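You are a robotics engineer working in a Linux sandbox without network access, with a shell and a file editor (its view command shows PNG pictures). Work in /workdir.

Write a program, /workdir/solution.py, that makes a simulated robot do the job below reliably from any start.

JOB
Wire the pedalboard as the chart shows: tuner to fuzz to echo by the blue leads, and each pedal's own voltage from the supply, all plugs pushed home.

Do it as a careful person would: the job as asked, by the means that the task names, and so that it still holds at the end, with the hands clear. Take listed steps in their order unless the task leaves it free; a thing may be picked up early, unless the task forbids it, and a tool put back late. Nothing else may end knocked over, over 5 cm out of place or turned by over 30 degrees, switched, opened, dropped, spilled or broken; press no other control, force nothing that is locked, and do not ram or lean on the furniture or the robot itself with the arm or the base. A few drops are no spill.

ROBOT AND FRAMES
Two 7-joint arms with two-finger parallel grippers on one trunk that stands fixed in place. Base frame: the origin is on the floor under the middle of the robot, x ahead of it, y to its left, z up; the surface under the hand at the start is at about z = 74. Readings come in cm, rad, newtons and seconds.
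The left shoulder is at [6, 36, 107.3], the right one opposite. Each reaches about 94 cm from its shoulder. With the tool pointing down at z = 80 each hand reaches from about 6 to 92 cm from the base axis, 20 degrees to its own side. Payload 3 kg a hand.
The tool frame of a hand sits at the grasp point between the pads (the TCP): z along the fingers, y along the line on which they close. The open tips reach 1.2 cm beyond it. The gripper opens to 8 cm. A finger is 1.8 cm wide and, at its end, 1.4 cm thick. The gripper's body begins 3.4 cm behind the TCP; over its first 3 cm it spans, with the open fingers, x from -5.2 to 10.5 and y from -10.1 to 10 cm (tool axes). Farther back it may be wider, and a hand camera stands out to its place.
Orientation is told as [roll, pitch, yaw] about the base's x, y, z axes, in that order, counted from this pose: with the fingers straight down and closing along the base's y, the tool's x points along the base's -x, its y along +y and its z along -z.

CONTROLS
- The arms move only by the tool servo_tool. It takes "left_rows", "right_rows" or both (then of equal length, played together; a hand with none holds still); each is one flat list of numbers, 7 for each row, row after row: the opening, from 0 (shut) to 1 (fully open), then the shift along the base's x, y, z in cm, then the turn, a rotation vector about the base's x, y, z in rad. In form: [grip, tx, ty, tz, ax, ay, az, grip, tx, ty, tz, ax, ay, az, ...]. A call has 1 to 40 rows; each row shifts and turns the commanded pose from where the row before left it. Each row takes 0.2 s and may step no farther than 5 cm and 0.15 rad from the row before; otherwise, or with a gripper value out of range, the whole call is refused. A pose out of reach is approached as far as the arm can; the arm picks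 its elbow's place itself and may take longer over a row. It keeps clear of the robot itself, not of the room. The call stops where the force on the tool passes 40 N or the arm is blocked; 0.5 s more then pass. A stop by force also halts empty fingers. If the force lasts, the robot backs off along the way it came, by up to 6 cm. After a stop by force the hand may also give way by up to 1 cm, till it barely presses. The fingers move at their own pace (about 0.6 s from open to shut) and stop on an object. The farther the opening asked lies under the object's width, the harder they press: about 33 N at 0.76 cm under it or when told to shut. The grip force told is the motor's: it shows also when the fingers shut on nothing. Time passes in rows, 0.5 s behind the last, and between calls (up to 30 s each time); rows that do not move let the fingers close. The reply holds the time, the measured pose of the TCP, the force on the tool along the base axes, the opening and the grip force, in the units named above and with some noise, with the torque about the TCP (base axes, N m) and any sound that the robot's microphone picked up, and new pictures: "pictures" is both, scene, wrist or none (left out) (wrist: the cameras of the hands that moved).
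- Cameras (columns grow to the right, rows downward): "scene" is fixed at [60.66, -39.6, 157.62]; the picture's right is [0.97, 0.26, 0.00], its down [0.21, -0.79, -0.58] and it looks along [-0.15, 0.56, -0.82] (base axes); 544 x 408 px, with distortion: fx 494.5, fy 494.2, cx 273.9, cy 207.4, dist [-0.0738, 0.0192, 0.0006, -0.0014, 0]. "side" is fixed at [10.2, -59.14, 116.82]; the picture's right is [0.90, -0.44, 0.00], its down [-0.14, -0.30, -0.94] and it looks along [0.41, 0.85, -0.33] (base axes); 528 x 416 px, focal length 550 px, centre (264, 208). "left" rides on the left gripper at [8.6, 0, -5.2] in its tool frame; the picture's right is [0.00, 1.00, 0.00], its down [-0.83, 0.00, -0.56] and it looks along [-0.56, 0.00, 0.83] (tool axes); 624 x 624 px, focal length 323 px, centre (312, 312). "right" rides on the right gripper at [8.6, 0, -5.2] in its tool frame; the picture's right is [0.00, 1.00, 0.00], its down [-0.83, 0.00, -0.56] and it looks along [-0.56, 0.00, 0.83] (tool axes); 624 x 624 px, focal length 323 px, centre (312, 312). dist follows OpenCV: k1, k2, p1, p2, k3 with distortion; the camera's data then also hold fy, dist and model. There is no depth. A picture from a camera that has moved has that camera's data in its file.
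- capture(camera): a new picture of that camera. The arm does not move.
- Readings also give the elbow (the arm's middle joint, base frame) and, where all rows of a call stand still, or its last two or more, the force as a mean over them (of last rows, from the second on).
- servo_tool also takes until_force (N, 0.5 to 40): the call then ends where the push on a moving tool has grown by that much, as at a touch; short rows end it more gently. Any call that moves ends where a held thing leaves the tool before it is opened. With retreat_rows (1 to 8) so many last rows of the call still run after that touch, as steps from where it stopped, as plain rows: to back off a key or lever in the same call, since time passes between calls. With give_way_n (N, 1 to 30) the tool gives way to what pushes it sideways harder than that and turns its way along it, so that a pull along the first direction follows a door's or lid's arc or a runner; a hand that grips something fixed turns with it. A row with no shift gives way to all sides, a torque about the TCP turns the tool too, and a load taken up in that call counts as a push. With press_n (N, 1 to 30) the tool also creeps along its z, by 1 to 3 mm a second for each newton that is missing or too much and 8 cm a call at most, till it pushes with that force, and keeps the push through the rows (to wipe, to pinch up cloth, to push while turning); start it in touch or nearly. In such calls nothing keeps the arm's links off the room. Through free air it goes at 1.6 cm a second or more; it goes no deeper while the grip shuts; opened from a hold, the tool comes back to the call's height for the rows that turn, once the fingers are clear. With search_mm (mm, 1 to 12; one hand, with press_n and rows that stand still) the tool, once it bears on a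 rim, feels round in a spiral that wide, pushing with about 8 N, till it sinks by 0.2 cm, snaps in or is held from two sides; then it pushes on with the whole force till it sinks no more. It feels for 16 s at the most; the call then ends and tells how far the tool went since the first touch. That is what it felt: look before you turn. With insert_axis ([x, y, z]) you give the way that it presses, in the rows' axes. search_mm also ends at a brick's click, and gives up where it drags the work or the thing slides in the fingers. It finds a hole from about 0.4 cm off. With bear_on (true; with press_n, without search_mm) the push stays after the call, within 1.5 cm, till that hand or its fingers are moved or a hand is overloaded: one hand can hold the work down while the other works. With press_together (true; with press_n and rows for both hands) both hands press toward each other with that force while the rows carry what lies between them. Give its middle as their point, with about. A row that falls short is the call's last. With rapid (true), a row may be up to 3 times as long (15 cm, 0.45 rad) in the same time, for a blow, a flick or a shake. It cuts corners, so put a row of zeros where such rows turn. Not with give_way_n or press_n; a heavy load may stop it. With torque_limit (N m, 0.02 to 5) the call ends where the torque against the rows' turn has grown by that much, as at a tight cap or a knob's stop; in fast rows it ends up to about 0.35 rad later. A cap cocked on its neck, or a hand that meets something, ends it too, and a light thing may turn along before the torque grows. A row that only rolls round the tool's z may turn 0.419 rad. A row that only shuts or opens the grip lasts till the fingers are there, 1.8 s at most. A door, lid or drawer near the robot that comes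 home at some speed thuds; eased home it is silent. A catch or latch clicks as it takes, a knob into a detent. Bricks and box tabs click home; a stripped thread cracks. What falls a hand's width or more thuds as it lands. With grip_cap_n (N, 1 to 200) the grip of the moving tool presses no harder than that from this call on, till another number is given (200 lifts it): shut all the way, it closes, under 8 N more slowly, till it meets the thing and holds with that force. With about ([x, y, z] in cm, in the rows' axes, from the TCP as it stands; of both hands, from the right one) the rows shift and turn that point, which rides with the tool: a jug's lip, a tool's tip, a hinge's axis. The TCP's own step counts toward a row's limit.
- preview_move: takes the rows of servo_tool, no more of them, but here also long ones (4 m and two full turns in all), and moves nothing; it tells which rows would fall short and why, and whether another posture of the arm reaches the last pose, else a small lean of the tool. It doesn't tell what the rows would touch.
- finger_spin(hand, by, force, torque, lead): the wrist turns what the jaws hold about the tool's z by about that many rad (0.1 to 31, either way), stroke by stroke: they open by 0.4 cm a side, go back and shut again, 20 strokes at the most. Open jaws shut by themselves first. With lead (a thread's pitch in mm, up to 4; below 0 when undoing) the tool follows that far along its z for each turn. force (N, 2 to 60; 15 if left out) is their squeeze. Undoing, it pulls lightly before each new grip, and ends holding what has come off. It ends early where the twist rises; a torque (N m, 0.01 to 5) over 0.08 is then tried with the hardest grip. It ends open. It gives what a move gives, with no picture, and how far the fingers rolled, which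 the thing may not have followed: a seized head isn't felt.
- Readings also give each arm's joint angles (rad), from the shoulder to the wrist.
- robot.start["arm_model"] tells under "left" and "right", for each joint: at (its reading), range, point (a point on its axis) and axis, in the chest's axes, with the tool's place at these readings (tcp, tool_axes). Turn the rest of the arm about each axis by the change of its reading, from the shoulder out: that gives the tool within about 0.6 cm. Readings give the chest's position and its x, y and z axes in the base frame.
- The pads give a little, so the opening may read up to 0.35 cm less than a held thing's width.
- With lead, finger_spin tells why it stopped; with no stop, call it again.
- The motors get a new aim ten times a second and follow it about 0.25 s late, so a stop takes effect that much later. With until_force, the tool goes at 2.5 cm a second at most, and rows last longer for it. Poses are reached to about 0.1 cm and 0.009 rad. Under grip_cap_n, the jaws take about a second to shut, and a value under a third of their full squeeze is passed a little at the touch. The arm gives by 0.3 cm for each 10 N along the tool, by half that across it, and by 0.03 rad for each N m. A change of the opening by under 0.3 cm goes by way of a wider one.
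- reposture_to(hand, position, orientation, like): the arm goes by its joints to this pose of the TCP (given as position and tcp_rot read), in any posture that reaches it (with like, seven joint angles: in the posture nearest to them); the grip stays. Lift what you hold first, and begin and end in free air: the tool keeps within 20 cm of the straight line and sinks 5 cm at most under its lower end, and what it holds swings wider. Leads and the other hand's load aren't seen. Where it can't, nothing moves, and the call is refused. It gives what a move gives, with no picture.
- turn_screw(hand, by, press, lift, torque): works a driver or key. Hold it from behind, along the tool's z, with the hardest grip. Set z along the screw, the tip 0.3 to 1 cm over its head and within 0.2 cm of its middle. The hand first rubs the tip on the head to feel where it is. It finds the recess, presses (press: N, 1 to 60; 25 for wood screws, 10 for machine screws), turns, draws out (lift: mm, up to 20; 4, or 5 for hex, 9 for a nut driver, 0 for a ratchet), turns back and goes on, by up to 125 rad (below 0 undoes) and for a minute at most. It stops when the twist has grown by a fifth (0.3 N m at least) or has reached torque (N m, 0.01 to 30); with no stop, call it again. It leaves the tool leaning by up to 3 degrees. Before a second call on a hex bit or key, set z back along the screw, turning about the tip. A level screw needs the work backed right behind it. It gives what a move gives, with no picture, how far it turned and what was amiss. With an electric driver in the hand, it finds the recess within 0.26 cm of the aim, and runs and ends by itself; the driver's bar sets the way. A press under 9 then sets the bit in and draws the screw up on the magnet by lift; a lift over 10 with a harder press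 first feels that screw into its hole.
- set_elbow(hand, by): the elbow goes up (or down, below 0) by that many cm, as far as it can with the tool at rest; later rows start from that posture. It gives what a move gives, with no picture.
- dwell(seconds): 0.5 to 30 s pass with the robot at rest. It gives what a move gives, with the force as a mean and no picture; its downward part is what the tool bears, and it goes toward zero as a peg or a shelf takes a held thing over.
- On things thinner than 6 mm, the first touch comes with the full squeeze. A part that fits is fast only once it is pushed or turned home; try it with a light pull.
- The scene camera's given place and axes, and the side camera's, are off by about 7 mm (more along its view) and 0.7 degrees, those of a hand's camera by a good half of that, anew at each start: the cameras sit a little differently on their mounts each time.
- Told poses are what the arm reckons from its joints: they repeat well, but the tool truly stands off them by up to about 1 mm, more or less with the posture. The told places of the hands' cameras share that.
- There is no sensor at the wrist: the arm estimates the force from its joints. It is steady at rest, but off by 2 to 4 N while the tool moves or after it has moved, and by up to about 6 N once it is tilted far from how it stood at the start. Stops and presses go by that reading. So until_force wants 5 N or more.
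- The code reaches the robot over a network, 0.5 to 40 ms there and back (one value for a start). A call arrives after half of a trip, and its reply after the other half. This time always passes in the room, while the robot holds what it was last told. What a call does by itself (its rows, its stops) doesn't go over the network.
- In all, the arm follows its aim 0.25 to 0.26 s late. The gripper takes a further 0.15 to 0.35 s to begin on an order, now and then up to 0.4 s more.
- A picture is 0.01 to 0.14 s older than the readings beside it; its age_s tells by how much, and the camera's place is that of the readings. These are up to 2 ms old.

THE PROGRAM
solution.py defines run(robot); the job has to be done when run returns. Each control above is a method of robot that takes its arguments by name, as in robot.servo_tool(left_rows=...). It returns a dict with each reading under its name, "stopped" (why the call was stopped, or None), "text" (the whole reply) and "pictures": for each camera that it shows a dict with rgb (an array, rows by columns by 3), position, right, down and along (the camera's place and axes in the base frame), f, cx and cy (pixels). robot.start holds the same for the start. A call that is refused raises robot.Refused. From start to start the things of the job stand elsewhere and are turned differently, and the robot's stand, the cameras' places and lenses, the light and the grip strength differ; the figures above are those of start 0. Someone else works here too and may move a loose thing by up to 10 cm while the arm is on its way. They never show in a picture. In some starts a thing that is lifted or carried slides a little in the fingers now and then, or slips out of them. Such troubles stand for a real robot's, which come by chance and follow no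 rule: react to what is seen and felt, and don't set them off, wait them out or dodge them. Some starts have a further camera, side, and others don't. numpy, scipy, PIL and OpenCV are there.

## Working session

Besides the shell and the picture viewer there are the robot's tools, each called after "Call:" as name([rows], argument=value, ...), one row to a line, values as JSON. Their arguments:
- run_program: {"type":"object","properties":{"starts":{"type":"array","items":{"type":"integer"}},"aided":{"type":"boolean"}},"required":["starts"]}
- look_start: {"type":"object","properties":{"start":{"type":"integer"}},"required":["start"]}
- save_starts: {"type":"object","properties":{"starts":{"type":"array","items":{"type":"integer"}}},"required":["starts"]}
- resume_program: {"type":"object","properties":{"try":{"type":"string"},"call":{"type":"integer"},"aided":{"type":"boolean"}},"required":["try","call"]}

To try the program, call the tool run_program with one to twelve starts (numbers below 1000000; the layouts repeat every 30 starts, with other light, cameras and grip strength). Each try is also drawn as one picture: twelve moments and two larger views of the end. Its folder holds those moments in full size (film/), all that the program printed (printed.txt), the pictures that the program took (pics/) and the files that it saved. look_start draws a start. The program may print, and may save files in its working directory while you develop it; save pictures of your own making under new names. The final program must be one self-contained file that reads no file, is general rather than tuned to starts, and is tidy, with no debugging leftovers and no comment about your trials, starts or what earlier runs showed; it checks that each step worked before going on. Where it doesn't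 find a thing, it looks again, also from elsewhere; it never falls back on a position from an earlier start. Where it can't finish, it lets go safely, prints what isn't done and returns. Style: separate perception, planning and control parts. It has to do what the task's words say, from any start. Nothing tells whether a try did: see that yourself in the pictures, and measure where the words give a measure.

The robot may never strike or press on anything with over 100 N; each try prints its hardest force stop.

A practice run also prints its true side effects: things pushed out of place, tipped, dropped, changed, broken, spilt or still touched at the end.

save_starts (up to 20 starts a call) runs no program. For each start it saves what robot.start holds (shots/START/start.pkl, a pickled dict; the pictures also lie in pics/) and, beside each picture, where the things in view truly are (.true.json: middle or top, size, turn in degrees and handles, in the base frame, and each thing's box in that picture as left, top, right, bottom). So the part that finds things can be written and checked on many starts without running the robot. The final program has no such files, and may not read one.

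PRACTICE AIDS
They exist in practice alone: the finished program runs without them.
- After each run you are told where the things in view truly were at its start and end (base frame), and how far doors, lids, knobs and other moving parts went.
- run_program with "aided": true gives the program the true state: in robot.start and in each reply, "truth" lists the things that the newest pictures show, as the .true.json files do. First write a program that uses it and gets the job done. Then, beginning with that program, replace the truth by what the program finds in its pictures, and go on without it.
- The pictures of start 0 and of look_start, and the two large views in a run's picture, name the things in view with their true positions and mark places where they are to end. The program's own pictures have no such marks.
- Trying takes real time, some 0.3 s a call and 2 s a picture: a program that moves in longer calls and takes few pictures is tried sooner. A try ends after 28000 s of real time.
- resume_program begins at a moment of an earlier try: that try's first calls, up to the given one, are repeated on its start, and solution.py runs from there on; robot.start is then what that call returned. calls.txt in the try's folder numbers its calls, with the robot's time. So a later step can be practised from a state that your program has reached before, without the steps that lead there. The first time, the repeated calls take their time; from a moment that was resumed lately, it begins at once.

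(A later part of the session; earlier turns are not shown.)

```bash
cd /workdir && cat src/a_facts.py src/b_board.py
```

```text
"""Wire the pedalboard: two blue patch leads and two black power leads.

Lengths are in cm and angles in rad, in the robot's base frame unless said otherwise.
"""
from dataclasses import dataclass, field, replace
from itertools import product

import cv2
import numpy as np
from scipy.optimize import least_squares
from scipy.spatial import cKDTree
from scipy.spatial.transform import Rotation

# ======================================================================================
# What is known beforehand: the chart and the sizes of the things and of the hand
# ======================================================================================

TABLE = 74.0
UP = np.array([0.0, 0.0, 1.0])


@dataclass(frozen=True)
class Kind:
    """A type of lead. Places along the plug count from its middle toward its tip."""
    name: str
    boot: float           # where the cord enters the boot
    body: tuple           # rear and front end of the body
    tip: float
    radius: float         # of the body
    shaft_radius: float
    cord_radius: float
    hold: float           # where the fingers take the body
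    seated: float         # how far its middle stays outside the socket
    push: float           # the force that surely sends it home


PATCH = Kind("blue", -3.75, (-2.8, 0.7), 3.7, 0.7, 0.32, 0.275, -1.05, 0.55, 19.0)
POWER = Kind("black", -2.28, (-1.27, 1.3), 2.2, 0.525, 0.275, 0.19, -0.3, 1.2, 13.0)
CORD_LENGTH = 33.0


@dataclass(frozen=True)
class Socket:
    name: str
    kind: Kind
    side: float           # to the left of the board's middle


SOCKETS = {socket.name: socket for socket in (
    Socket("tuner in", PATCH, 19.2), Socket("tuner out", PATCH, 15.6),
    Socket("fuzz in", PATCH, 10.4), Socket("fuzz 9 V", POWER, 6.8), Socket("fuzz out", PATCH, 3.2),
    Socket("supply 18 V", POWER, -2.4), Socket("supply 9 V", POWER, -6.4),
    Socket("echo in", PATCH, -12.0), Socket("echo 18 V", POWER, -15.6), Socket("echo out", PATCH, -19.2))}

# Each wire of the chart: its left and its right socket.
CHART = [(SOCKETS[left], SOCKETS[right]) for left, right in (
    ("fuzz out", "echo in"), ("supply 18 V", "echo 18 V"),
    ("fuzz 9 V", "supply 9 V"), ("tuner out", "fuzz in"))]

SOCKET_HEIGHT = TABLE + 3.95
PEDAL_BOTTOM, PEDAL_TOP, KNOB_TOP = TABLE + 2.5, TABLE + 6.5, TABLE + 8.2
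PEDAL_HALF_WIDTH, PEDAL_DEPTH = 5.4, 10.7
FUZZ_SIDE, ECHO_SIDE = 6.8, -15.6
BOARD_HALF_WIDTH, BOARD_DEPTH = 22.2, 13.0

FINGER_REACH = 1.27       # beyond the TCP
FINGER_WIDTH, FINGER_THICKNESS = 1.8, 1.43
FULL_OPENING = 8.0


def heading(angle):
    return np.array([np.cos(angle), np.sin(angle), 0.0])


def wrap(angle):
    return (angle + np.pi) % (2 * np.pi) - np.pi


@dataclass(frozen=True, eq=False)
class Pose:
    """A pose of the TCP: fingers down, facing `yaw`, their tips leaning forward by `tilt`."""
    position: np.ndarray
    yaw: float
    tilt: float = 0.0

    @property
    def axes(self):
        return Rotation.from_euler("yz", [-self.tilt, self.yaw]).as_matrix() * [-1, 1, -1]

    def shifted(self, shift):
        return replace(self, position=self.position + shift)

    def at_height(self, z):
        return self.shifted((z - self.position[2]) * UP)

    def toward(self, other, share):
        return Pose(self.position + share * (other.position - self.position),
                    self.yaw + share * (other.yaw - self.yaw),
                    self.tilt + share * (other.tilt - self.tilt))


@dataclass(frozen=True, eq=False)
class Board:
    """The pedalboard: the middle of its row of sockets, and the way that plugs go in."""
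    origin: np.ndarray
    yaw: float

    def point(self, side, out, z):
        """The place `side` to the left of the middle and `out` in front of the sockets."""
        side, out, z = (part[..., None] for part in np.broadcast_arrays(side, out, z))
        return (self.origin * [1, 1, 0] + side * heading(self.yaw + np.pi / 2)
                - out * heading(self.yaw) + z * UP)

    def local(self, points):
        """The side and out of these places."""
        offset = points - self.origin
        return offset @ heading(self.yaw + np.pi / 2), -offset @ heading(self.yaw)

    def mouth(self, socket):
        return self.point(socket.side, 0.0, self.origin[2])

    def moved(self, change):
        return Board(self.origin + change[:3], self.yaw + change[3])


class Trouble(Exception):
    """A step did not work; the message tells which."""
# ======================================================================================
# Perception: cameras and the board
# ======================================================================================

class View:
    """A picture and the place of its camera, corrected by how the camera sits on its mount."""

    def __init__(self, picture, mount=(0,) * 6, opening=None):
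        self.picture, self.opening = picture, opening
        self.rgb = picture["rgb"]
        told = Rotation.from_matrix(np.array([picture[axis] for axis in ("right", "down", "along")]).T)
        self.position = np.array(picture["position"]) + told.apply(mount[:3])
        self.axes = (told * Rotation.from_rotvec(mount[3:])).as_matrix()
        self.focal = np.array([picture["f"], picture.get("fy", picture["f"])])
        self.centre = np.array([picture["cx"], picture["cy"]]) - 0.5
        self.distortion = np.array(picture.get("dist", [0.0] * 5))

    def with_mount(self, mount):
        return View(self.picture, mount, self.opening)

    def project(self, points):
        """The pixels of these places; far outside the picture for what lies behind the camera."""
        seen = (points - self.position) @ self.axes
        flat = np.clip(seen[..., :2] / np.maximum(seen[..., 2:], 1e-3), -1.5, 1.5)
        radial = (flat ** 2).sum(-1, keepdims=True)
        k1, k2 = self.distortion[:2]
        return flat * (1 + k1 * radial + k2 * radial ** 2) * self.focal + self.centre

    def on_level(self, pixels, z):
        """Where the rays of these pixels meet the height z."""
        lens = np.array([[self.focal[0], 0, self.centre[0]], [0, self.focal[1], self.centre[1]], [0, 0, 1]])
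        flat = cv2.undistortPoints(np.float64(pixels).reshape(-1, 1, 2), lens, self.distortion)[:, 0]
        rays = np.c_[flat, np.ones(len(flat))] @ self.axes.T
        return self.position + rays * (z - self.position[2]) / np.minimum(rays[:, 2:], -1e-3)

    def cast(self, points, z):
        """The places at the height z that these places hide."""
        rays = points - self.position
        return self.position + rays * (z - self.position[2]) / rays[..., 2:]

    def sample(self, image, points):
        return cv2.remap(image, np.float32(self.project(points)), None, cv2.INTER_LINEAR)

    def shows(self, points):
        """Whether these places lie in the picture and are not hidden by the camera's own hand."""
        column, row = np.moveaxis(self.project(points), -1, 0)
        height, width = self.rgb.shape[:2]
        inside = (column > 1) & (column < width - 2) & (row > 1) & (row < height - 2)
        if self.opening is None:
            return inside
        across, down = (column - self.centre[0]) / self.focal[0], (row - self.centre[1]) / self.focal[1]
        between_fingers = (abs(across) < self.opening / 23 - 0.015) & (down < 0.79)
        return inside & ((down < 0.26) | between_fingers)


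def pedal_colours(view):
    """Masks of the fuzz's red and of the echo's green."""
    red, green, blue = np.moveaxis(cv2.GaussianBlur(np.float32(view.rgb), (0, 0), 1) + 4, -1, 0)
    return ((red > 2.3 * green) & (red > 2 * blue) & (blue > 0.5 * green),
            (green > 1.5 * red) & (green > blue))


def search_board(views):
    """The board's rough pose, from a red and a green square at their distance; or None."""
    cell = 0.5
    xs, ys = np.arange(15, 120, cell), np.arange(-60, 75, cell)
    level = np.stack(np.broadcast_arrays(xs[:, None], ys, PEDAL_TOP), -1)
    red, green = np.sum([[view.sample(np.float32(mask), level) for mask in pedal_colours(view)]
                         for view in views], 0)
    offsets = np.arange(-56, 57) * cell
    offsets = np.stack(np.broadcast_arrays(offsets[:, None], offsets, 0.0), -1)
    best_score, best = 0.25, None
    for yaw in np.radians(np.arange(-45, 46, 3)):
        side, out = Board(np.zeros(3), yaw).local(offsets)
        score = 1.0
        for colour, middle in ((red, FUZZ_SIDE), (green, ECHO_SIDE)):
            outside = outside_pedal(side - middle, out)
            square = np.float32(1.5 * (outside < 0) - 0.5 * (outside < 3))
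            match = cv2.filter2D(colour, -1, square, borderType=cv2.BORDER_CONSTANT)
            score = score * np.sqrt(np.maximum(match, 0) / (outside < 0).sum())
        i, j = np.unravel_index(score.argmax(), score.shape)
        if score[i, j] > best_score:
            best_score, best = score[i, j], Board(np.array([xs[i], ys[j], SOCKET_HEIGHT]), yaw)
    return best and fit_pedals(views, best)


def outside_pedal(side, out):
    return np.maximum(abs(side) - PEDAL_HALF_WIDTH, abs(out + PEDAL_DEPTH / 2) - PEDAL_DEPTH / 2)


def fit_pedals(views, board):
    """Move the board till the rays of the red and green pixels pass through their pedals."""
    bundles = []
    for view in views:
        for mask, middle in zip(pedal_colours(view), (FUZZ_SIDE, ECHO_SIDE)):
            pixels = np.argwhere(mask)[::3, ::-1]
            if len(pixels):
                rays = np.array([view.on_level(pixels, z) for z in np.linspace(PEDAL_BOTTOM, PEDAL_TOP, 7)])
                side, out = board.local(rays)
                bundles.append((rays[:, outside_pedal(side - middle, out).min(0) < 3.0], middle))

    def misses(change):
        moved = board.moved([*change[:2], 0, change[2] / 15])
        places = [(moved.local(rays), middle) for rays, middle in bundles]
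        return np.concatenate([np.maximum(outside_pedal(side - middle, out).min(0) + 0.3, 0)
                               for (side, out), middle in places])

    change = least_squares(misses, np.zeros(3), loss="soft_l1", f_scale=0.5, max_nfev=30).x
    return board.moved([*change[:2], 0, change[2] / 15])


def spot_socket(view, board, socket, reach):
    """The pixel of an empty socket's mouth, within `reach` of where it should be; or None."""
    scale, half = 25, 15
    steps = np.arange(-half - int(reach * scale), half + int(reach * scale) + 1) / scale
    patch = board.point(socket.side + steps, 0.0, board.origin[2] + steps[:, None])
    sight = view.position - board.mouth(socket)
    facing = -sight @ heading(board.yaw) / np.linalg.norm(sight)
    if facing < 0.35 or not view.shows(patch[half:-half, half:-half]).all():
        return None
    rho = np.hypot(*np.mgrid[-half:half + 1, -half:half + 1]) / scale
    pixel = np.linalg.norm(sight) / view.focal[0]
    shape = np.float32(rho > 0.36 if socket.kind is PATCH else abs(rho - 0.36) < 0.05)
    shape = cv2.GaussianBlur(shape, (0, 0), 0.6 * pixel * scale, sigmaY=0.6 * pixel * scale / facing)
    match = cv2.matchTemplate(view.sample(np.float32(view.rgb.min(-1)), patch), shape,
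                              cv2.TM_CCOEFF_NORMED)
    _, quality, _, (j, i) = cv2.minMaxLoc(match)
    if quality < 0.55 or min(i, j) == 0 or max(i, j) == len(match) - 1:
        return None
    side = steps[half + j] + peak_offset(match[i, j - 1:j + 2]) / scale
    rise = steps[half + i] + peak_offset(match[i - 1:i + 2, j]) / scale
    return view.project(board.point(socket.side + side, 0.0, board.origin[2] + rise))


def peak_offset(three):
    return 0.5 * (three[0] - three[2]) / min(three[0] - 2 * three[1] + three[2], -1e-9)


def fit_sockets(views, board, sockets, mount, board_doubt, mount_doubt, reach):
    """Fit the board's pose and the camera's mount to the sockets that the views show.

    Returns both, and the sockets that agree with the fit.
    """
    doubt = np.r_[board_doubt, mount_doubt]
    change, agreeing = np.zeros(10), []
    for window in (reach, 0.4):
        sightings = [(k, socket, spot_socket(view.with_mount(mount + change[4:]), board.moved(change), socket, window))
                     for k, view in enumerate(views) for socket in sockets]
        sightings = [sighting for sighting in sightings if sighting[2] is not None]
        if not sightings:
            return board, mount, []

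        def errors(scaled):
            moved = board.moved(scaled * doubt)
            mounted = [view.with_mount(mount + (scaled * doubt)[4:]) for view in views]
            return np.concatenate([mounted[k].project(moved.mouth(socket)) - pixel
                                   for k, socket, pixel in sightings] + [0.7 * scaled])

        fit = least_squares(errors, np.zeros(10), loss="soft_l1", f_scale=1.0)
        change = fit.x * doubt
        off = np.hypot(*fit.fun[:-10].reshape(-1, 2).T)
        agreeing = [socket for (_, socket, _), error in zip(sightings, off) if error < 3.0]
    return board.moved(change), mount + change[4:], agreeing
```

```bash
cd /workdir && cat src/c_table.py
```

```text
# ======================================================================================
# Perception: the table and the leads on it
# ======================================================================================

@dataclass(frozen=True, eq=False)
class Grid:
    """Cells over the table: rows along x, columns along y."""
    corner: np.ndarray
    shape: tuple
    per_cm: float

    @classmethod
    def around(cls, points, margin, per_cm):
        low, high = points.min(0)[:2] - margin, points.max(0)[:2] + margin
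        return cls(low, tuple(np.int32((high - low) * per_cm)), per_cm)

    def places(self, z):
        flat = np.moveaxis(np.indices(self.shape), 0, -1) / self.per_cm + self.corner
        return np.dstack([flat, np.full(self.shape, z)])

    def at(self, layer, points, outside=0):
        """The layer's values at these places."""
        row, column = (np.int32((points[..., k] - self.corner[k]) * self.per_cm + 0.5) for k in (0, 1))
        inside = (row >= 0) & (row < self.shape[0]) & (column >= 0) & (column < self.shape[1])
        return np.where(inside, layer[row * inside, column * inside], outside)

    def disc(self, radius):
        size = 2 * int(round(radius * self.per_cm)) + 1
        return cv2.getStructuringElement(cv2.MORPH_ELLIPSE, (size, size))

    def distance_to(self, mask):
        return cv2.distanceTransform(np.uint8(~mask), cv2.DIST_L2, 5) / self.per_cm


def tint(rgb):
    """Blue and green over red, as logarithms: alike in light and in shade."""
    logs = np.log(np.float32(rgb) + 4)
    return logs[..., [2, 1]] - logs[..., :1]


class Ground:
    """What one view shows at the level of the table, as layers from 0 to 1 on a grid."""
    LEVEL = TABLE + 0.6

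    def __init__(self, view, board, grid):
        self.view, self.grid, self.places = view, grid, grid.places(self.LEVEL)
        side, out = board.local(self.places)
        self.seen = view.shows(self.places) & ((out > 0.8) | (abs(side) > BOARD_HALF_WIDTH + 0.8))
        rgb = view.sample(view.rgb, self.places)
        middle = self.seen & (abs(side) < 30) & (out > 3) & (out < 17)
        wood = np.median(rgb[middle if middle.any() else self.seen], 0)
        rgb[~self.seen] = wood
        backdrop = cv2.medianBlur(rgb, 2 * int(2.2 * grid.per_cm) + 1)
        off_colour = (tint(backdrop) - tint(wood)) / [0.2, 0.08]
        self.wooden = (self.seen & (np.hypot(off_colour[..., 0], off_colour[..., 1]) < 1)
                       & (backdrop[..., 0] > 0.42 * wood[0]))

        rgb = cv2.GaussianBlur(np.float32(rgb), (0, 0), 0.7)
        level = np.float32(backdrop[..., 1]) + 4
        self.blue = np.clip((rgb[..., 2] - rgb[..., 0]) / level / 0.4, 0, 1)
        self.black = np.clip((0.8 - rgb.max(-1) / (backdrop.max(-1) + 1.0)) / 0.45, 0, 1) * (1 - self.blue)
        self.grey = np.clip((tint(rgb) - tint(backdrop))[..., 0] / 0.22, 0, 1) * (1 - self.blue)
        self.solid = np.maximum.reduce([self.blue, self.grey, np.clip(2 * self.black - 0.8, 0, 1)])

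    def cord(self, kind):
        return self.blue if kind is PATCH else self.black


class Room:
    """The table's front and left edge, and the other things that stand on it."""

    def __init__(self, views, board):
        self.grid = Grid.around(board.point([-48, 48, -48, 48], [-14, -14, 40, 40], 0), 0, 4)
        grounds = [Ground(view, board, self.grid) for view in views]
        seen, wooden = (np.any([getattr(ground, name) for ground in grounds], 0) for name in ("seen", "wooden"))
        places = self.grid.places(TABLE)
        x, y = places[:, 0, 0], places[0, :, 1]
        side, out = board.local(places)
        share = np.where(seen, wooden - 0.5, 0.0)
        self.front = x[np.cumsum((share * (abs(side) < 20) * (out > 2)).sum(1)).argmin()]
        self.left = y[np.cumsum((share * (side > 0) * (out > 2))[x > self.front].sum(0)).argmax()]
        other = ~wooden & (self.to_edge(places) > 1.0) & (abs(side) > BOARD_HALF_WIDTH + np.where(out > 3, -3, 3))
        other &= seen | (side < 0)
        other = cv2.morphologyEx(np.uint8(other), cv2.MORPH_OPEN, self.grid.disc(1.5))
        self.tall = cv2.morphologyEx(other, cv2.MORPH_CLOSE, self.grid.disc(4.0)) > 0
        self.tall_distance = self.grid.distance_to(self.tall)

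    def to_edge(self, points):
        return np.minimum(points[..., 0] - self.front, self.left - points[..., 1])

    def to_tall(self, points):
        return self.grid.at(self.tall_distance, points)


@dataclass(frozen=True, eq=False)
class Plug:
    """A plug that lies level."""
    kind: Kind
    middle: np.ndarray
    yaw: float
    quality: float = 1.0

    def point(self, along):
        return self.middle + np.asarray(along)[..., None] * heading(self.yaw)

    def covers(self, points, margin):
        offset = points - self.middle
        along, across = offset @ heading(self.yaw), offset @ heading(self.yaw + np.pi / 2)
        radius = np.where(along > self.kind.body[1] + margin, self.kind.shaft_radius, self.kind.radius)
        return (along > self.kind.boot - margin) & (along < self.kind.tip + margin) & (abs(across) < radius + margin)

    def same_as(self, other, within=1.5):
        return (self.kind is other.kind and np.linalg.norm((self.middle - other.middle)[:2]) < within
                and abs(wrap(self.yaw - other.yaw)) < 0.5)


def strip(start, end, offsets):
    return np.array(list(product(np.arange(start, end + 0.01, 0.2), offsets)))


# How a plug looks from above: a layer, its weight, and the places (along, across) to average it over.
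LOOKS = {
    PATCH: [("blue", 0.2, strip(-4.9, -3.7, [0])), ("blue", 0.3, strip(-3.35, -2.95, [-0.3, 0, 0.3])),
            ("grey", 0.3, strip(-2.4, 0.4, [-0.55, 0, 0.55])), ("grey", 0.2, strip(1.0, 3.4, [-0.15, 0.15])),
            ("blue", -0.3, strip(-2.5, -1.7, [-0.3, 0.3])), ("solid", -0.3, strip(-2.4, 0.4, [-1.05, 1.05])),
            ("solid", -0.3, strip(1.3, 3.5, [-0.7, 0.7]))],
    POWER: [("black", 0.2, strip(-3.6, -1.4, [0])), ("black", 0.45, strip(-1.1, 1.1, [-0.38, 0, 0.38])),
            ("grey", 0.25, strip(-1.1, 1.1, [-0.4, 0.4])), ("grey", 0.1, strip(1.5, 1.9, [0])),
            ("black", -0.3, strip(-1.1, 1.1, [-0.9, 0.9])), ("black", -0.3, strip(-3.5, -2.3, [-0.55, 0.55])),
            ("black", -0.45, strip(1.8, 3.2, [-0.3, 0, 0.3]))],
}
LIKELY_PLUG, CLEAR_PLUG = 0.58, 0.72
MOST_FLAWS = 12.0


def plug_quality(ground, kind, middles, yaws):
    """How well plugs at these middles (n, 2) and yaws (n) match the picture."""
    ahead = np.stack([np.cos(yaws), np.sin(yaws)], -1)[:, None]
    left = ahead[..., ::-1] * [-1, 1]
    return sum(weight * ground.grid.at(getattr(ground, layer), middles[:, None] + places[:, :1] * ahead
                                       + places[:, 1:] * left).mean(-1)
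               for layer, weight, places in LOOKS[kind])


def find_plugs(ground, room, kind, least):
    """What looks like a plug of this kind on the table, the clearest first."""
    anchor = -3.15 if kind is PATCH else 0.0
    thick = cv2.blur(ground.cord(kind), (7, 7)) > 0.72
    seeds = ground.places[::2, ::2, :2][thick[::2, ::2]]
    seeds = seeds[(room.to_edge(seeds) > -1.0) & (room.to_tall(seeds) > 0.5)]
    yaws = np.tile(np.radians(np.arange(0, 360, 10)), len(seeds))
    anchors = np.repeat(seeds, 36, 0)
    middles = anchors - anchor * np.c_[np.cos(yaws), np.sin(yaws)]
    quality = plug_quality(ground, kind, middles, yaws)
    nudges = np.array(list(product(*[np.arange(-0.3, 0.31, 0.1)] * 2, np.arange(-0.1, 0.11, 0.025))))
    plugs = []
    while len(quality) and quality.max() > least - 0.12:
        best = quality.argmax()
        near = np.r_[middles[best], yaws[best]] + nudges
        refined = plug_quality(ground, kind, near[:, :2], near[:, 2])
        x, y, yaw = near[refined > refined.max() - 0.02].mean(0)
        plug = Plug(kind, np.array([x, y, TABLE + kind.radius]), wrap(yaw), refined.max())
        quality[plug.covers(np.c_[anchors, 0 * yaws], 0.15) | (np.hypot(*(anchors - anchors[best]).T) < 0.3)] = -1
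        plugs.append(plug)
    plugs.sort(key=lambda plug: -plug.quality)
    return [plug for k, plug in enumerate(plugs)
            if plug.quality > least and not any(better.covers(plug.middle, 0.2) for better in plugs[:k])]


def follow_cord(ground, plug, ends):
    """Follow the cord from a plug, to each of the plugs `ends`.

    Returns for each of them, and last for an open end, the best way's flaws and its places.
    """
    step, turns, width = 0.6, np.linspace(-0.39, 0.39, 13), 250
    along_cord = cv2.GaussianBlur(ground.cord(plug.kind), (0, 0), 0.08 * ground.grid.per_cm)
    support = np.maximum.reduce([np.minimum(1.15 * along_cord, 1), 0.65 * ground.blue, 0.45 * ~ground.seen])
    ways = plug.point([[plug.kind.boot]])[..., :2]
    angles, bends, flaws = np.array([plug.yaw + np.pi]), np.zeros(1), np.zeros(1)
    found = [(np.inf, None)] * (len(ends) + 1)
    for length in np.arange(step, CORD_LENGTH + 5, step):
        parent, turn = np.repeat(np.arange(len(ways)), len(turns)), np.tile(turns, len(ways))
        angles = angles[parent] + turn
        heads = ways[parent, -1] + step * np.c_[np.cos(angles), np.sin(angles)]
        flaws = (flaws[parent] + step * (1 - ground.grid.at(support, heads, 0.45))
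                 + 2.0 * (turn - bends[parent]) ** 2 + 0.7 * turn ** 2)
        order = flaws.argsort()
        cells = np.int64(np.c_[heads[order] / 0.2, angles[order] / 0.15]) @ [1 << 32, 1 << 16, 1]
        keep = order[np.sort(np.unique(cells, return_index=True)[1])[:width]]
        ways = np.concatenate([ways[parent[keep]], heads[keep, None]], 1)
        angles, bends, flaws = angles[keep], turn[keep], flaws[keep]
        if length < CORD_LENGTH:
            found[-1] = (flaws[0], ways[0])
        for k, end in enumerate(ends):
            total = (flaws + 2 * np.hypot(*(ways[:, -1] - end.point(end.kind.boot)[:2]).T)
                     + 4 * (1 - np.cos(angles - end.yaw)) + max(abs(length - CORD_LENGTH) - 2, 0))
            found[k] = min(found[k], (total.min(), ways[total.argmin()]), key=lambda way: way[0])
    return found


@dataclass(frozen=True, eq=False)
class Lead:
    """A lead as seen: its loose plugs, and its cord from the first of them on."""
    plugs: tuple
    cord: np.ndarray

    @property
    def kind(self):
        return self.plugs[0].kind

    def bend(self, plug):
        """1 if the cord bends round to the left of this plug, else -1."""
        steps = np.diff(self.cord, axis=0)
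        turning = wrap(np.diff(np.arctan2(steps[:, 1], steps[:, 0]))).sum()
        return 1 if (turning < 0) == (plug is self.plugs[0]) else -1

    def distance_to(self, points):
        spine = np.concatenate([self.cord] + [plug.point(np.linspace(self.kind.boot, self.kind.tip, 9))[:, :2]
                                              for plug in self.plugs])
        return cKDTree(spine).query(points[..., :2])[0]


def seated_plug(board, socket):
    """A plug that is home in this socket."""
    return Plug(socket.kind, board.point(socket.side, socket.kind.seated, board.origin[2]), board.yaw)


def find_loose_leads(ground, plugs):
    """Pair plugs of one kind by their cords. A clear plug without a partner stands for a lead too."""
    ways = {plug: follow_cord(ground, plug, plugs) for plug in plugs}
    links = sorted(((ways[first][k], first, second) for first in plugs for k, second in enumerate(plugs)
                    if first is not second),
                   key=lambda link: link[0][0] - 10 * (link[1].quality + link[2].quality))
    leads, left = [], list(plugs)
    for (flaws, cord), first, second in links:
        if flaws < MOST_FLAWS and first in left and second in left:
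            leads.append(Lead((first, second), cord))
            left = [plug for plug in left if plug not in (first, second)]
    return leads + [Lead((plug,), ways[plug][-1][1]) for plug in left if plug.quality > CLEAR_PLUG]


def find_other_end(ground, plugs, seated, strangers):
    """The lead that hangs on the plug `seated`, or None. `strangers` belonged to other leads before."""
    kind = seated.kind
    boot = ground.view.cast(seated.point(kind.boot), ground.LEVEL)
    anchor = replace(seated, middle=boot - kind.boot * heading(seated.yaw))
    ways = {plug: follow_cord(ground, plug, plugs + [anchor]) for plug in plugs}

    def doubt(plug):
        others = [ways[first][k][0] for first in plugs for k, second in enumerate(plugs)
                  if len({first, second, plug}) == 3]
        return (min(ways[plug][-2][0], 1.5 * MOST_FLAWS) + 0.5 * min(others + [MOST_FLAWS])
                + MOST_FLAWS * any(plug.same_as(stranger, 1.0) for stranger in strangers) - 15 * plug.quality)

    plug = min(plugs, key=doubt, default=None)
    if plug is None or ways[plug][-2][0] > 2 * MOST_FLAWS:
        return None
    return Lead((plug,), ways[plug][-2][1])


def lies_under(ground, lead, other):
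    """Whether the cord of `lead` passes under `other`; with cords of one colour, whether they cross."""
    cord = np.concatenate(np.linspace(lead.cord[:-1], lead.cord[1:], 5))
    crossing = cord[other.distance_to(cord) < 0.45]
    if lead.kind is other.kind or not len(crossing):
        return len(crossing) > 0
    blue = ground.grid.at(ground.blue, crossing)
    return blue.min() < 0.35 if lead.kind is PATCH else np.percentile(blue, 75) > 0.75
```

```bash
cd /workdir && cat src/d_outline.py src/e_kinematics.py src/f_plan.py
```

```text
# ======================================================================================
# Perception: a plug's exact place, from its outline
# ======================================================================================

def outline_of(*curves):
    """Short strokes along curves on a plug, each given by its two ends and its count of strokes.

    A place on a plug is (along, radius, round); round is 0 toward the eye and 1 or -1 at the sides.
    """
    strokes = [np.array(start) + np.outer([share - 0.01, share + 0.01], np.subtract(end, start))
               for start, end, count in curves for share in (np.arange(count) + 0.5) / count]
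    return np.concatenate([strokes, np.multiply(strokes, [1, 1, -1])])


def flank(rear, rear_radius, front, front_radius, count):
    return (rear, rear_radius, 1), (front, front_radius, 1), count


def rim(along, radius, count, start=0.0, end=0.9):
    return (along, radius, start), (along, radius, end), count


OUTLINES = {
    PATCH: outline_of(flank(-3.75, 0.335, -2.8, 0.545, 6), flank(-2.7, 0.7, 0.6, 0.7, 9),
                      flank(1.9, 0.32, 3.5, 0.32, 5), rim(-3.75, 0.335, 2), rim(-2.8, 0.545, 5),
                      rim(-2.72, 0.7, 3), rim(0.63, 0.7, 5, start=0.2), rim(3.55, 0.32, 4)),
    POWER: outline_of(flank(-2.28, 0.278, -1.27, 0.375, 6), flank(-1.2, 0.525, 1.2, 0.525, 9),
                      rim(-1.22, 0.525, 4, start=1.05, end=1.5), rim(-1.22, 0.525, 2),
                      rim(-2.28, 0.278, 2, start=1.05, end=1.5), rim(1.25, 0.525, 6), rim(2.08, 0.265, 3)),
}


def edge_map(rgb):
    """For each pixel the squares and the product of its slopes, scaled by the strongest edge nearby."""
    smooth = cv2.GaussianBlur(np.sqrt(np.float32(rgb) + 2), (0, 0), 0.9)
    across, down = (cv2.Sobel(smooth, -1, *order, scale=1 / 8) for order in ((1, 0), (0, 1)))
    tensor = np.dstack([(across * across).sum(-1), (across * down).sum(-1), (down * down).sum(-1)])
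    return tensor / (cv2.dilate(tensor[..., 0] + tensor[..., 2], np.ones((5, 5))) + 0.04)[..., None]


def outline_match(view, edges, kind, middles, axes):
    """How well the edges run along the outlines of plugs with these middles and axes."""
    toward = view.position - middles
    toward -= (toward * axes).sum(-1, keepdims=True) * axes
    distance = np.linalg.norm(toward, axis=-1)[:, None, None]
    frames = np.stack([axes, toward / distance[:, 0], np.cross(axes, toward) / distance[:, 0]], 1)
    along, radius, round_ = np.moveaxis(OUTLINES[kind], -1, 0)
    angle = round_ * np.arccos(np.minimum(radius / distance, 1))
    local = np.stack(np.broadcast_arrays(along, radius * np.cos(angle), radius * np.sin(angle)), -1)
    pixels = view.project(middles[:, None, None] + local @ frames[:, None])
    x, y = np.moveaxis(pixels[:, :, 1] - pixels[:, :, 0], -1, 0)
    xx, xy, yy = np.moveaxis(cv2.remap(edges, np.float32(pixels[:, :, 0]), None, cv2.INTER_LINEAR), -1, 0)
    crossing = (xx * y * y - 2 * xy * x * y + yy * x * x) / (x * x + y * y + 1e-12)
    return (1.4 * crossing - 0.4 * (xx + yy)).mean(-1)


def fit_outline(view, kind, middle, axis, shifts, turns):
    """Fit a plug that may be off by about each of these shifts and of these changes of its axis.

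    Returns its middle, its axis and how well its outline shows.
    """
    moves = np.array([[*shift, 0, 0, 0] for shift in shifts] + [[0, 0, 0, *turn] for turn in turns])
    edges, random = edge_map(view.rgb), np.random.default_rng(0)
    tries = 1.3 * random.normal(size=(min(2500, 12 ** len(moves)), len(moves)))
    for blur in (3.0, 2.2, 1.6, 1.2, 0.8, 0.5, 0.5):
        middles, axes = np.split(np.r_[middle, axis] + tries @ moves, 2, axis=1)
        axes = axes / np.linalg.norm(axes, axis=1, keepdims=True)
        match = outline_match(view, cv2.GaussianBlur(edges, (0, 0), blur), kind, middles, axes)
        order = np.argsort(0.006 * (tries ** 2).sum(1) - match * np.hypot(1, blur))
        elite = tries[order[:max(6, len(tries) // 25)]]
        count = min(len(tries), 800)
        first, second, third = random.integers(len(elite), size=(3, count))
        tries = np.r_[elite, elite[first] + 0.45 * (elite[second] - elite[third])
                      + 0.01 * blur * random.normal(size=(count, len(moves)))][:max(count, len(elite) + 1)]
    return middles[order[0]], axes[order[0]], match[order[0]]


@dataclass(frozen=True, eq=False)
class Hold:
    """How a plug sits in the hand: its middle in the tool's axes, and the hand's tilt that levels it."""
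    kind: Kind
    middle: np.ndarray
    tilt: float

    @classmethod
    def of(cls, plug, pose):
        """What comes of shutting the fingers on this plug at this pose."""
        ahead = (plug.middle - pose.position) @ heading(plug.yaw)
        offset = ahead * heading(pose.yaw) + (plug.middle - pose.position) * UP
        return cls(plug.kind, offset @ pose.axes, pose.tilt)

    def pose_for(self, plug):
        """The hand's pose that brings the held plug to the place of `plug`."""
        pose = Pose(plug.middle, plug.yaw, self.tilt)
        return pose.shifted(-pose.axes @ self.middle)


def measure_hold(view, pose, expected):
    """How the plug sits in the hand at `pose`, and how well it shows."""
    ahead, left, up = Rotation.from_euler("yz", [expected.tilt - pose.tilt, pose.yaw]).as_matrix().T
    middle, axis, match = fit_outline(view, expected.kind, pose.position + pose.axes @ expected.middle, ahead,
                                      [0.45 * ahead, 0.25 * up, 0.07 * left], [0.1 * up])
    return Hold(expected.kind, (middle - pose.position) @ pose.axes, pose.tilt - np.arcsin(axis[2])), match


def measure_seat(view, seated):
    """How far the plug in a socket stands out beyond `seated`, and how well it shows."""
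    ahead = heading(seated.yaw)
    middle, _, match = fit_outline(view, seated.kind, seated.middle, ahead,
                                   [0.4 * seated.kind.tip * ahead, 0.06 * np.cross(UP, ahead)], [])
    return (seated.middle - middle) @ ahead, match
# ======================================================================================
# Planning: the arm's posture
# ======================================================================================

def glide(start, end, step, turn, eased=False):
    """Poses from `start` to `end`, at most `step` and `turn` apart."""
    count = max(np.linalg.norm(end.position - start.position) / step,
                np.hypot(end.yaw - start.yaw, end.tilt - start.tilt) / turn)
    count = max(1, int(np.ceil(count * (1.5 if eased else 1))))
    shares = np.arange(1, count + 1) / count
    return [start.toward(end, share) for share in (shares ** 2 * (3 - 2 * shares) if eased else shares)]


class Kinematics:
    """Foresees an arm's postures, to keep its joints in range and its elbow within the shoulder's width."""
    ELBOW_OUT = 2.0
    LONGEST = 70.5        # from shoulder to wrist

    def __init__(self, model, chest, chest_axes):
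        frame = np.array(chest_axes).T
        self.rest, self.limits = np.array(model["at"]), np.array(model["range"])
        self.axes = np.array(model["axis"]) @ frame.T
        self.axes /= np.linalg.norm(self.axes, axis=1, keepdims=True)
        self.points = np.array(model["point"]) @ frame.T + chest
        self.tcp = frame @ model["tcp"] + chest
        self.tool = frame @ np.array(model["tool_axes"]).T
        self.shoulder = self.points[1] * [1, 1, 0] + chest[2] * UP
        self.wrist = (self.points[4] - self.tcp) @ self.tool
        self.outward = np.sign(self.shoulder[1])

    def forward(self, joints):
        """The TCP, the tool's axes, the Jacobian and a point on each joint's axis."""
        rotation, shift, axes, points = np.eye(3), np.zeros(3), [], []
        turns = Rotation.from_rotvec(self.axes * (joints - self.rest)[:, None]).as_matrix()
        for axis, point, turn in zip(self.axes, self.points, turns):
            axes.append(rotation @ axis)
            points.append(rotation @ point + shift)
            shift, rotation = shift + rotation @ (point - turn @ point), rotation @ turn
        tcp, axes, points = rotation @ self.tcp + shift, np.array(axes), np.array(points)
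        return tcp, rotation @ self.tool, np.r_[np.cross(axes, tcp - points).T, axes.T], points

    def settle(self, joints, pose):
        """The nearest joint angles for a nearby pose."""
        target = pose.axes
        for _ in range(2):
            tcp, axes, jacobian, _ = self.forward(joints)
            error = np.r_[pose.position - tcp, Rotation.from_matrix(target @ axes.T).as_rotvec()]
            joints = joints + np.linalg.lstsq(jacobian, error, rcond=None)[0]
        return joints

    def too_far(self, pose):
        """Whether the wrist, which stands off the tool's axis, is out of reach whichever way it stands."""
        shoulder = (self.shoulder - pose.position) @ pose.axes
        return np.hypot(np.hypot(*shoulder[:2]) - np.hypot(*self.wrist[:2]), shoulder[2] - self.wrist[2]) > self.LONGEST

    def follows(self, joints, start, poses):
        """Whether the arm gets through these poses from this posture."""
        for end in poses:
            for pose in glide(start, end, 8.0, 0.4):
                joints = self.settle(joints, pose)
                tcp, _, _, points = self.forward(joints)
                if ((joints < self.limits[:, 0] + 0.04).any() or (joints > self.limits[:, 1] - 0.04).any()
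                        or np.linalg.norm(tcp - pose.position) > 0.3
                        or np.linalg.norm(points[4] - self.shoulder) > self.LONGEST
                        or (points[3, 1] - self.shoulder[1]) * self.outward > self.ELBOW_OUT):
                    return False
            start = end
        return True

    def swung(self, joints, pose, sense):
        """The posture with the elbow a little farther in (sense 1) or out (-1)."""
        idle = 0.25 * np.linalg.svd(self.forward(joints)[2])[2][-1]
        return min((self.settle(joints + way * idle, pose) for way in (1, -1)),
                   key=lambda option: sense * self.outward * self.forward(option)[3][3, 1])

    def posture_for(self, joints, start, poses):
        """The posture at `start`, as near the present one as may be, that gets through the poses."""
        if any(self.too_far(pose) for pose in poses):
            return None
        if self.follows(joints, start, poses):
            return joints
        options = {1: joints, -1: joints}
        for _, sense in product(range(6), (1, -1)):
            options[sense] = self.swung(options[sense], start, sense)
            if self.follows(options[sense], start, poses):
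                return options[sense]
        return None
# ======================================================================================
# Planning: grasps, and the ways to the sockets
# ======================================================================================

FREE_HEIGHT = TABLE + 13.0     # of the TCP: the hand passes over everything on the table
CARRY_HEIGHT = TABLE + 9.0
HANG_HEIGHT = TABLE + 38.0     # of the TCP: a lead hangs clear of the table
HANG_BEHIND = 8.0              # its lower plug then hangs so far behind the TCP
LANDS_BESIDE = 5.0             # and comes to lie so far to the side that the cord bends to
FAIR_GRASP = 3.0               # the highest cost of a grasp that is worth trying
TALL_TOP = TABLE + 11.0
WALL_ROOM = 6.5                # the hand may reach so far past the table's left edge


def box_points(xs, ys, z):
    return np.array(list(product(xs, ys, [z])))


HAND_UNDERSIDE = np.concatenate([
    box_points([-2.1, 0.0, 2.1], np.linspace(-10.1, 10.1, 15), -3.45),
    box_points([-5.2, -3.7], [-1.6, 1.6], -4.5),
    box_points([4.0, 6.5, 8.5, 10.5], [-2.6, 0.0, 2.6], -3.3)])


def finger_points(inner, outer):
    """Places on the ends of both fingers, in the tool's axes, between these distances from the TCP."""
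    across = np.linspace(inner, outer, 7)
    return box_points(np.linspace(-0.5, 0.5, 7) * FINGER_WIDTH, np.r_[-across, across], FINGER_REACH)


@dataclass(frozen=True, eq=False)
class Scene:
    """What is known of the table at one moment."""
    board: Board
    room: Room
    ground: Ground
    plugs: list
    filled: frozenset

    def clearance(self, pose, opening):
        """How far the hand stays from the board, the plugs in it, the wall and other things."""
        fingers = finger_points(opening / 2, opening / 2 + FINGER_THICKNESS)
        points = pose.position + np.r_[HAND_UNDERSIDE, fingers] @ pose.axes.T
        side, out = self.board.local(points)
        boxes = [(0.0, 21.3, 0.2, PEDAL_TOP), (0.0, 21.0, -2.2, KNOB_TOP), (0.0, BOARD_HALF_WIDTH, 0.7, PEDAL_BOTTOM)]
        boxes += [(socket.side, socket.kind.radius, socket.kind.seated - socket.kind.boot,
                   SOCKET_HEIGHT + socket.kind.radius - 0.3) for socket in self.filled]
        gaps = [np.maximum.reduce([abs(side - middle) - half, out - front, -BOARD_DEPTH - out, points[:, 2] - top])
                for middle, half, front, top in boxes]
        gaps += [np.maximum(self.room.to_tall(points) - 0.3, points[:, 2] - TALL_TOP),
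                 self.room.left + WALL_ROOM - points[:, 1]]
        return np.min(gaps)

    def under_loops(self, points):
        """Whether these places lie where the cords of plugged leads stand off the table."""
        side, out = self.board.local(points)
        loops = [(side < left.side + 2.5) & (side > right.side - 2.5) for left, right in CHART
                 if self.filled.intersection((left, right))]
        return np.any(loops, 0) & (out < 16.0)

    def clutter(self, points, height=0.0):
        """How surely something lies at these places, or passes at this height over them."""
        seen = self.ground.view.cast(points * [1, 1, 0] + (self.ground.LEVEL + height) * UP, self.ground.LEVEL)
        return self.ground.grid.at(self.ground.solid, seen)


@dataclass(frozen=True, eq=False)
class Grasp:
    pose: Pose
    opening: float
    width: float          # of what the fingers shut on
    cost: float


def grasps_at(scene, place, direction, radius, own=None):
    """Ways to take a round thing that runs along `direction`. Fingers at a slant turn it as they shut."""
    grasps = []
    for slant, tilt in product(np.radians(np.arange(-50, 51, 10)), (0.0, 0.14, 0.26)):
        height = TABLE + 0.08 + FINGER_REACH * np.cos(tilt) + FINGER_WIDTH / 2 * np.sin(tilt)
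        pose = Pose(place, wrap(direction + slant), tilt).at_height(height)
        pose = pose.shifted(-(height - TABLE - radius) * np.tan(tilt) * heading(pose.yaw))
        opening = FINGER_WIDTH * np.tan(abs(slant)) + 2 * radius / np.cos(slant) + 1.2
        clearance = scene.clearance(pose, opening)
        if clearance < 0.35 or abs(pose.yaw) > 2.9:
            continue
        under, between = (pose.position + finger_points(*span) @ pose.axes.T for span in (
            (opening / 2, opening / 2 + FINGER_THICKNESS + 0.15), (0.0, opening / 2)))
        between = between[abs((between - place) @ heading(direction + np.pi / 2)) > radius + 0.25]
        raised = np.maximum(scene.clutter(under, 1.5), scene.clutter(under, 3.0)) * scene.under_loops(under)
        cost = (1.3 * slant ** 2 + 2.5 * tilt + 0.6 * max(1.2 - clearance, 0)
                + 7.0 * scene.clutter(under).mean() + 3.0 * raised.mean() + 5.0 * scene.clutter(between).mean()
                + 4.0 * max([plug.quality * plug.covers(np.r_[under, between], 0.1).any()
                             for plug in scene.plugs if plug is not own], default=0.0))
        grasps.append(Grasp(pose, opening, 2 * radius, cost))
    return grasps


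def plug_grasps(scene, plug):
    """Ways to take a plug by its body with its tip ahead, the best first."""
    kind = plug.kind
    spare = 0.55 if kind is PATCH else 0.3
    return sorted((replace(grasp, cost=grasp.cost + 0.5 * abs(shift)) for shift in (0.0, -spare, spare)
                   for grasp in grasps_at(scene, plug.point(kind.hold + shift), plug.yaw, kind.radius, plug)),
                  key=lambda grasp: grasp.cost)


def socket_grasp(plug, tilt):
    """The way to take a plug that sticks in a socket."""
    kind = plug.kind
    pose = Pose(plug.point(kind.hold) + (FINGER_REACH - kind.radius) * UP, plug.yaw, tilt)
    return Grasp(pose, 2 * kind.radius + 0.9, 2 * kind.radius, 3.0 * tilt)


def ready_pose(board, socket, tilt):
    """In front of a socket, where the hand's camera sees both it and the held plug."""
    return Pose(board.point(socket.side, 12.5, TABLE + 6.3), board.yaw, tilt)


def way_in(board, socket, hold):
    """The hand's poses: above the place before the socket, lined up before it, and home."""
    home = hold.pose_for(seated_plug(board, socket))
    lined_up = home.shifted(-(socket.kind.tip - socket.kind.seated + 0.7) * heading(board.yaw))
    return lined_up.shifted(2.0 * UP), lined_up, home


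@dataclass(frozen=True, eq=False)
class Step:
    """Take `plug` of `lead` to `socket`. With `landing`, the lead is hung and let down at that side first."""
    lead: Lead
    plug: Plug
    socket: Socket
    landing: float = None

    def route(self, board, start):
        raised = start.at_height(CARRY_HEIGHT)
        if self.landing is None:
            return raised, ready_pose(board, self.socket, start.tilt).at_height(CARRY_HEIGHT)

        def hanging(side, out, yaw):
            return Pose(board.point(side, out, HANG_HEIGHT) + HANG_BEHIND * heading(yaw), yaw, start.tilt)

        lifted = hanging(np.clip(board.local(start.position)[0], -8.0, 8.0), 14.5, start.yaw)
        return (raised, raised.toward(lifted, 0.75).at_height(TABLE + 22.0), lifted,
                hanging(self.landing, 16.0, board.yaw),
                Pose(board.point(self.landing, 11.0, TABLE + 7.0), board.yaw, start.tilt))

    def poses(self, board, pose):
        """Every pose on the way, from above the grasp at `pose` on."""
        return (pose.at_height(FREE_HEIGHT), pose, *self.route(board, pose), ready_pose(board, self.socket, pose.tilt),
                way_in(board, self.socket, Hold.of(self.plug, pose))[-1])


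@dataclass(frozen=True, eq=False)
class Haul:
    """Draw a lead over the table."""
    shift: np.ndarray

    def poses(self, board, pose):
        return pose.at_height(FREE_HEIGHT), pose, pose.shifted(self.shift)


def landings(scene, lead, bend, socket, mate):
    """Where to let a hanging lead down, so that its lower plug comes to lie in the open: (cost, side), best first."""
    board, room, toward_mate = scene.board, scene.room, np.sign(mate.side - socket.side)
    across, out = np.meshgrid(np.arange(-4, 4.01, 0.2), np.arange(5, 15, 0.4))
    options = []
    for offset in np.arange(-20, 21, 2.0):
        side = socket.side + offset - LANDS_BESIDE * bend
        places, touch = board.point(socket.side + offset + across, out, TABLE), board.point(side, 16.0, TABLE)
        space = min(room.to_edge(touch), room.to_tall(touch) - 2, room.to_tall(places).min(),
                    room.left - places[..., 1].max() + 1)
        cost = (12 * (scene.clutter(places) * (lead.distance_to(places) > 1.1)).mean()
                + 1.5 * scene.under_loops(places).mean() + 1.0 * max(3 - space, 0)
                + 0.25 * max(11 - abs(offset), 0) + 0.1 * max(abs(offset) - 16, 0)
                + 1.0 * (offset * toward_mate < 0) + 0.7 * (bend != toward_mate))
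        options.append((cost, side))
    return sorted(options)


def pairing_cost(scene, leads, lead, wire):
    """The cost of using this lead for this wire next. What lies on top or would be buried goes first."""
    cost = 0.8 * CHART.index(wire) + 3 * (1 - lead.plugs[0].quality)
    middle = scene.board.point((wire[0].side + wire[1].side) / 2, 10.0, TABLE)
    cost += np.linalg.norm(np.mean([plug.middle for plug in lead.plugs], 0) - middle) / 25
    wired = replace(scene, filled=frozenset(wire))
    for other in leads:
        if other is not lead:
            cost += 0.7 * sum(wired.under_loops(plug.middle) for plug in other.plugs)
            if other.kind is not lead.kind:
                cost += 6.0 * lies_under(scene.ground, lead, other) - 0.7 * lies_under(scene.ground, other, lead)
    return cost


def first_steps(scene, leads, wires):
    """Ways to begin a wire, or to bring a lead where it can be taken: (cost, grasp, step or haul)."""
    for lead in leads:
        costs = {wire: pairing_cost(scene, leads, lead, wire) for wire in wires if wire[0].kind is lead.kind}
        grasps = {plug: [grasp for grasp in plug_grasps(scene, plug)[:30] if grasp.cost < FAIR_GRASP]
                  for plug in lead.plugs}
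        for plug, wire in product(lead.plugs, costs):
            for socket, mate in (wire, wire[::-1]):
                for cost, side in landings(scene, lead, lead.bend(plug), socket, mate)[:3]:
                    step = Step(lead, plug, socket, side)
                    yield from ((costs[wire] + cost, grasp, step) for grasp in grasps[plug])
        if not any(grasps.values()):
            yield from hauls(scene, lead, min(costs.values()) + 1.5)


def hauls(scene, lead, cost):
    """Ways to take a lead anywhere and draw it toward the middle of the table: (cost, grasp, haul)."""
    kind, board = lead.kind, scene.board
    grasps = [grasp for plug in lead.plugs for turn in (0.0, np.pi)
              for grasp in grasps_at(scene, plug.point(np.mean(kind.body)), plug.yaw + turn, kind.radius, plug)]
    for before, place, after in zip(lead.cord[2::3], lead.cord[3::3], lead.cord[4::3]):
        if scene.ground.grid.at(scene.ground.cord(kind), place) > 0.6 and scene.room.to_edge(place) > 1.5:
            direction = np.arctan2(*(after - before)[::-1])
            grasps += [replace(grasp, cost=grasp.cost + 0.5) for turn in (0.0, np.pi)
                       for grasp in grasps_at(scene, np.r_[place, TABLE], direction + turn, kind.cord_radius)]
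    plug_side, plug_out = board.local(np.mean([plug.middle for plug in lead.plugs], 0))
    for grasp in grasps:
        side, out = board.local(grasp.pose.position)
        goal = board.point(side + np.clip(-plug_side / 2, -9.0, 9.0), np.clip(out + 14.0 - plug_out, 11.0, 18.0), 0.0)
        shift = (goal - grasp.pose.position) * [1, 1, 0]
        if np.linalg.norm(shift) > 3.0 and all(
                scene.clearance(grasp.pose.shifted(share * shift + 0.6 * UP), grasp.opening) > 0.35
                for share in np.linspace(0, 1, 7)):
            yield cost, grasp, Haul(shift)
```

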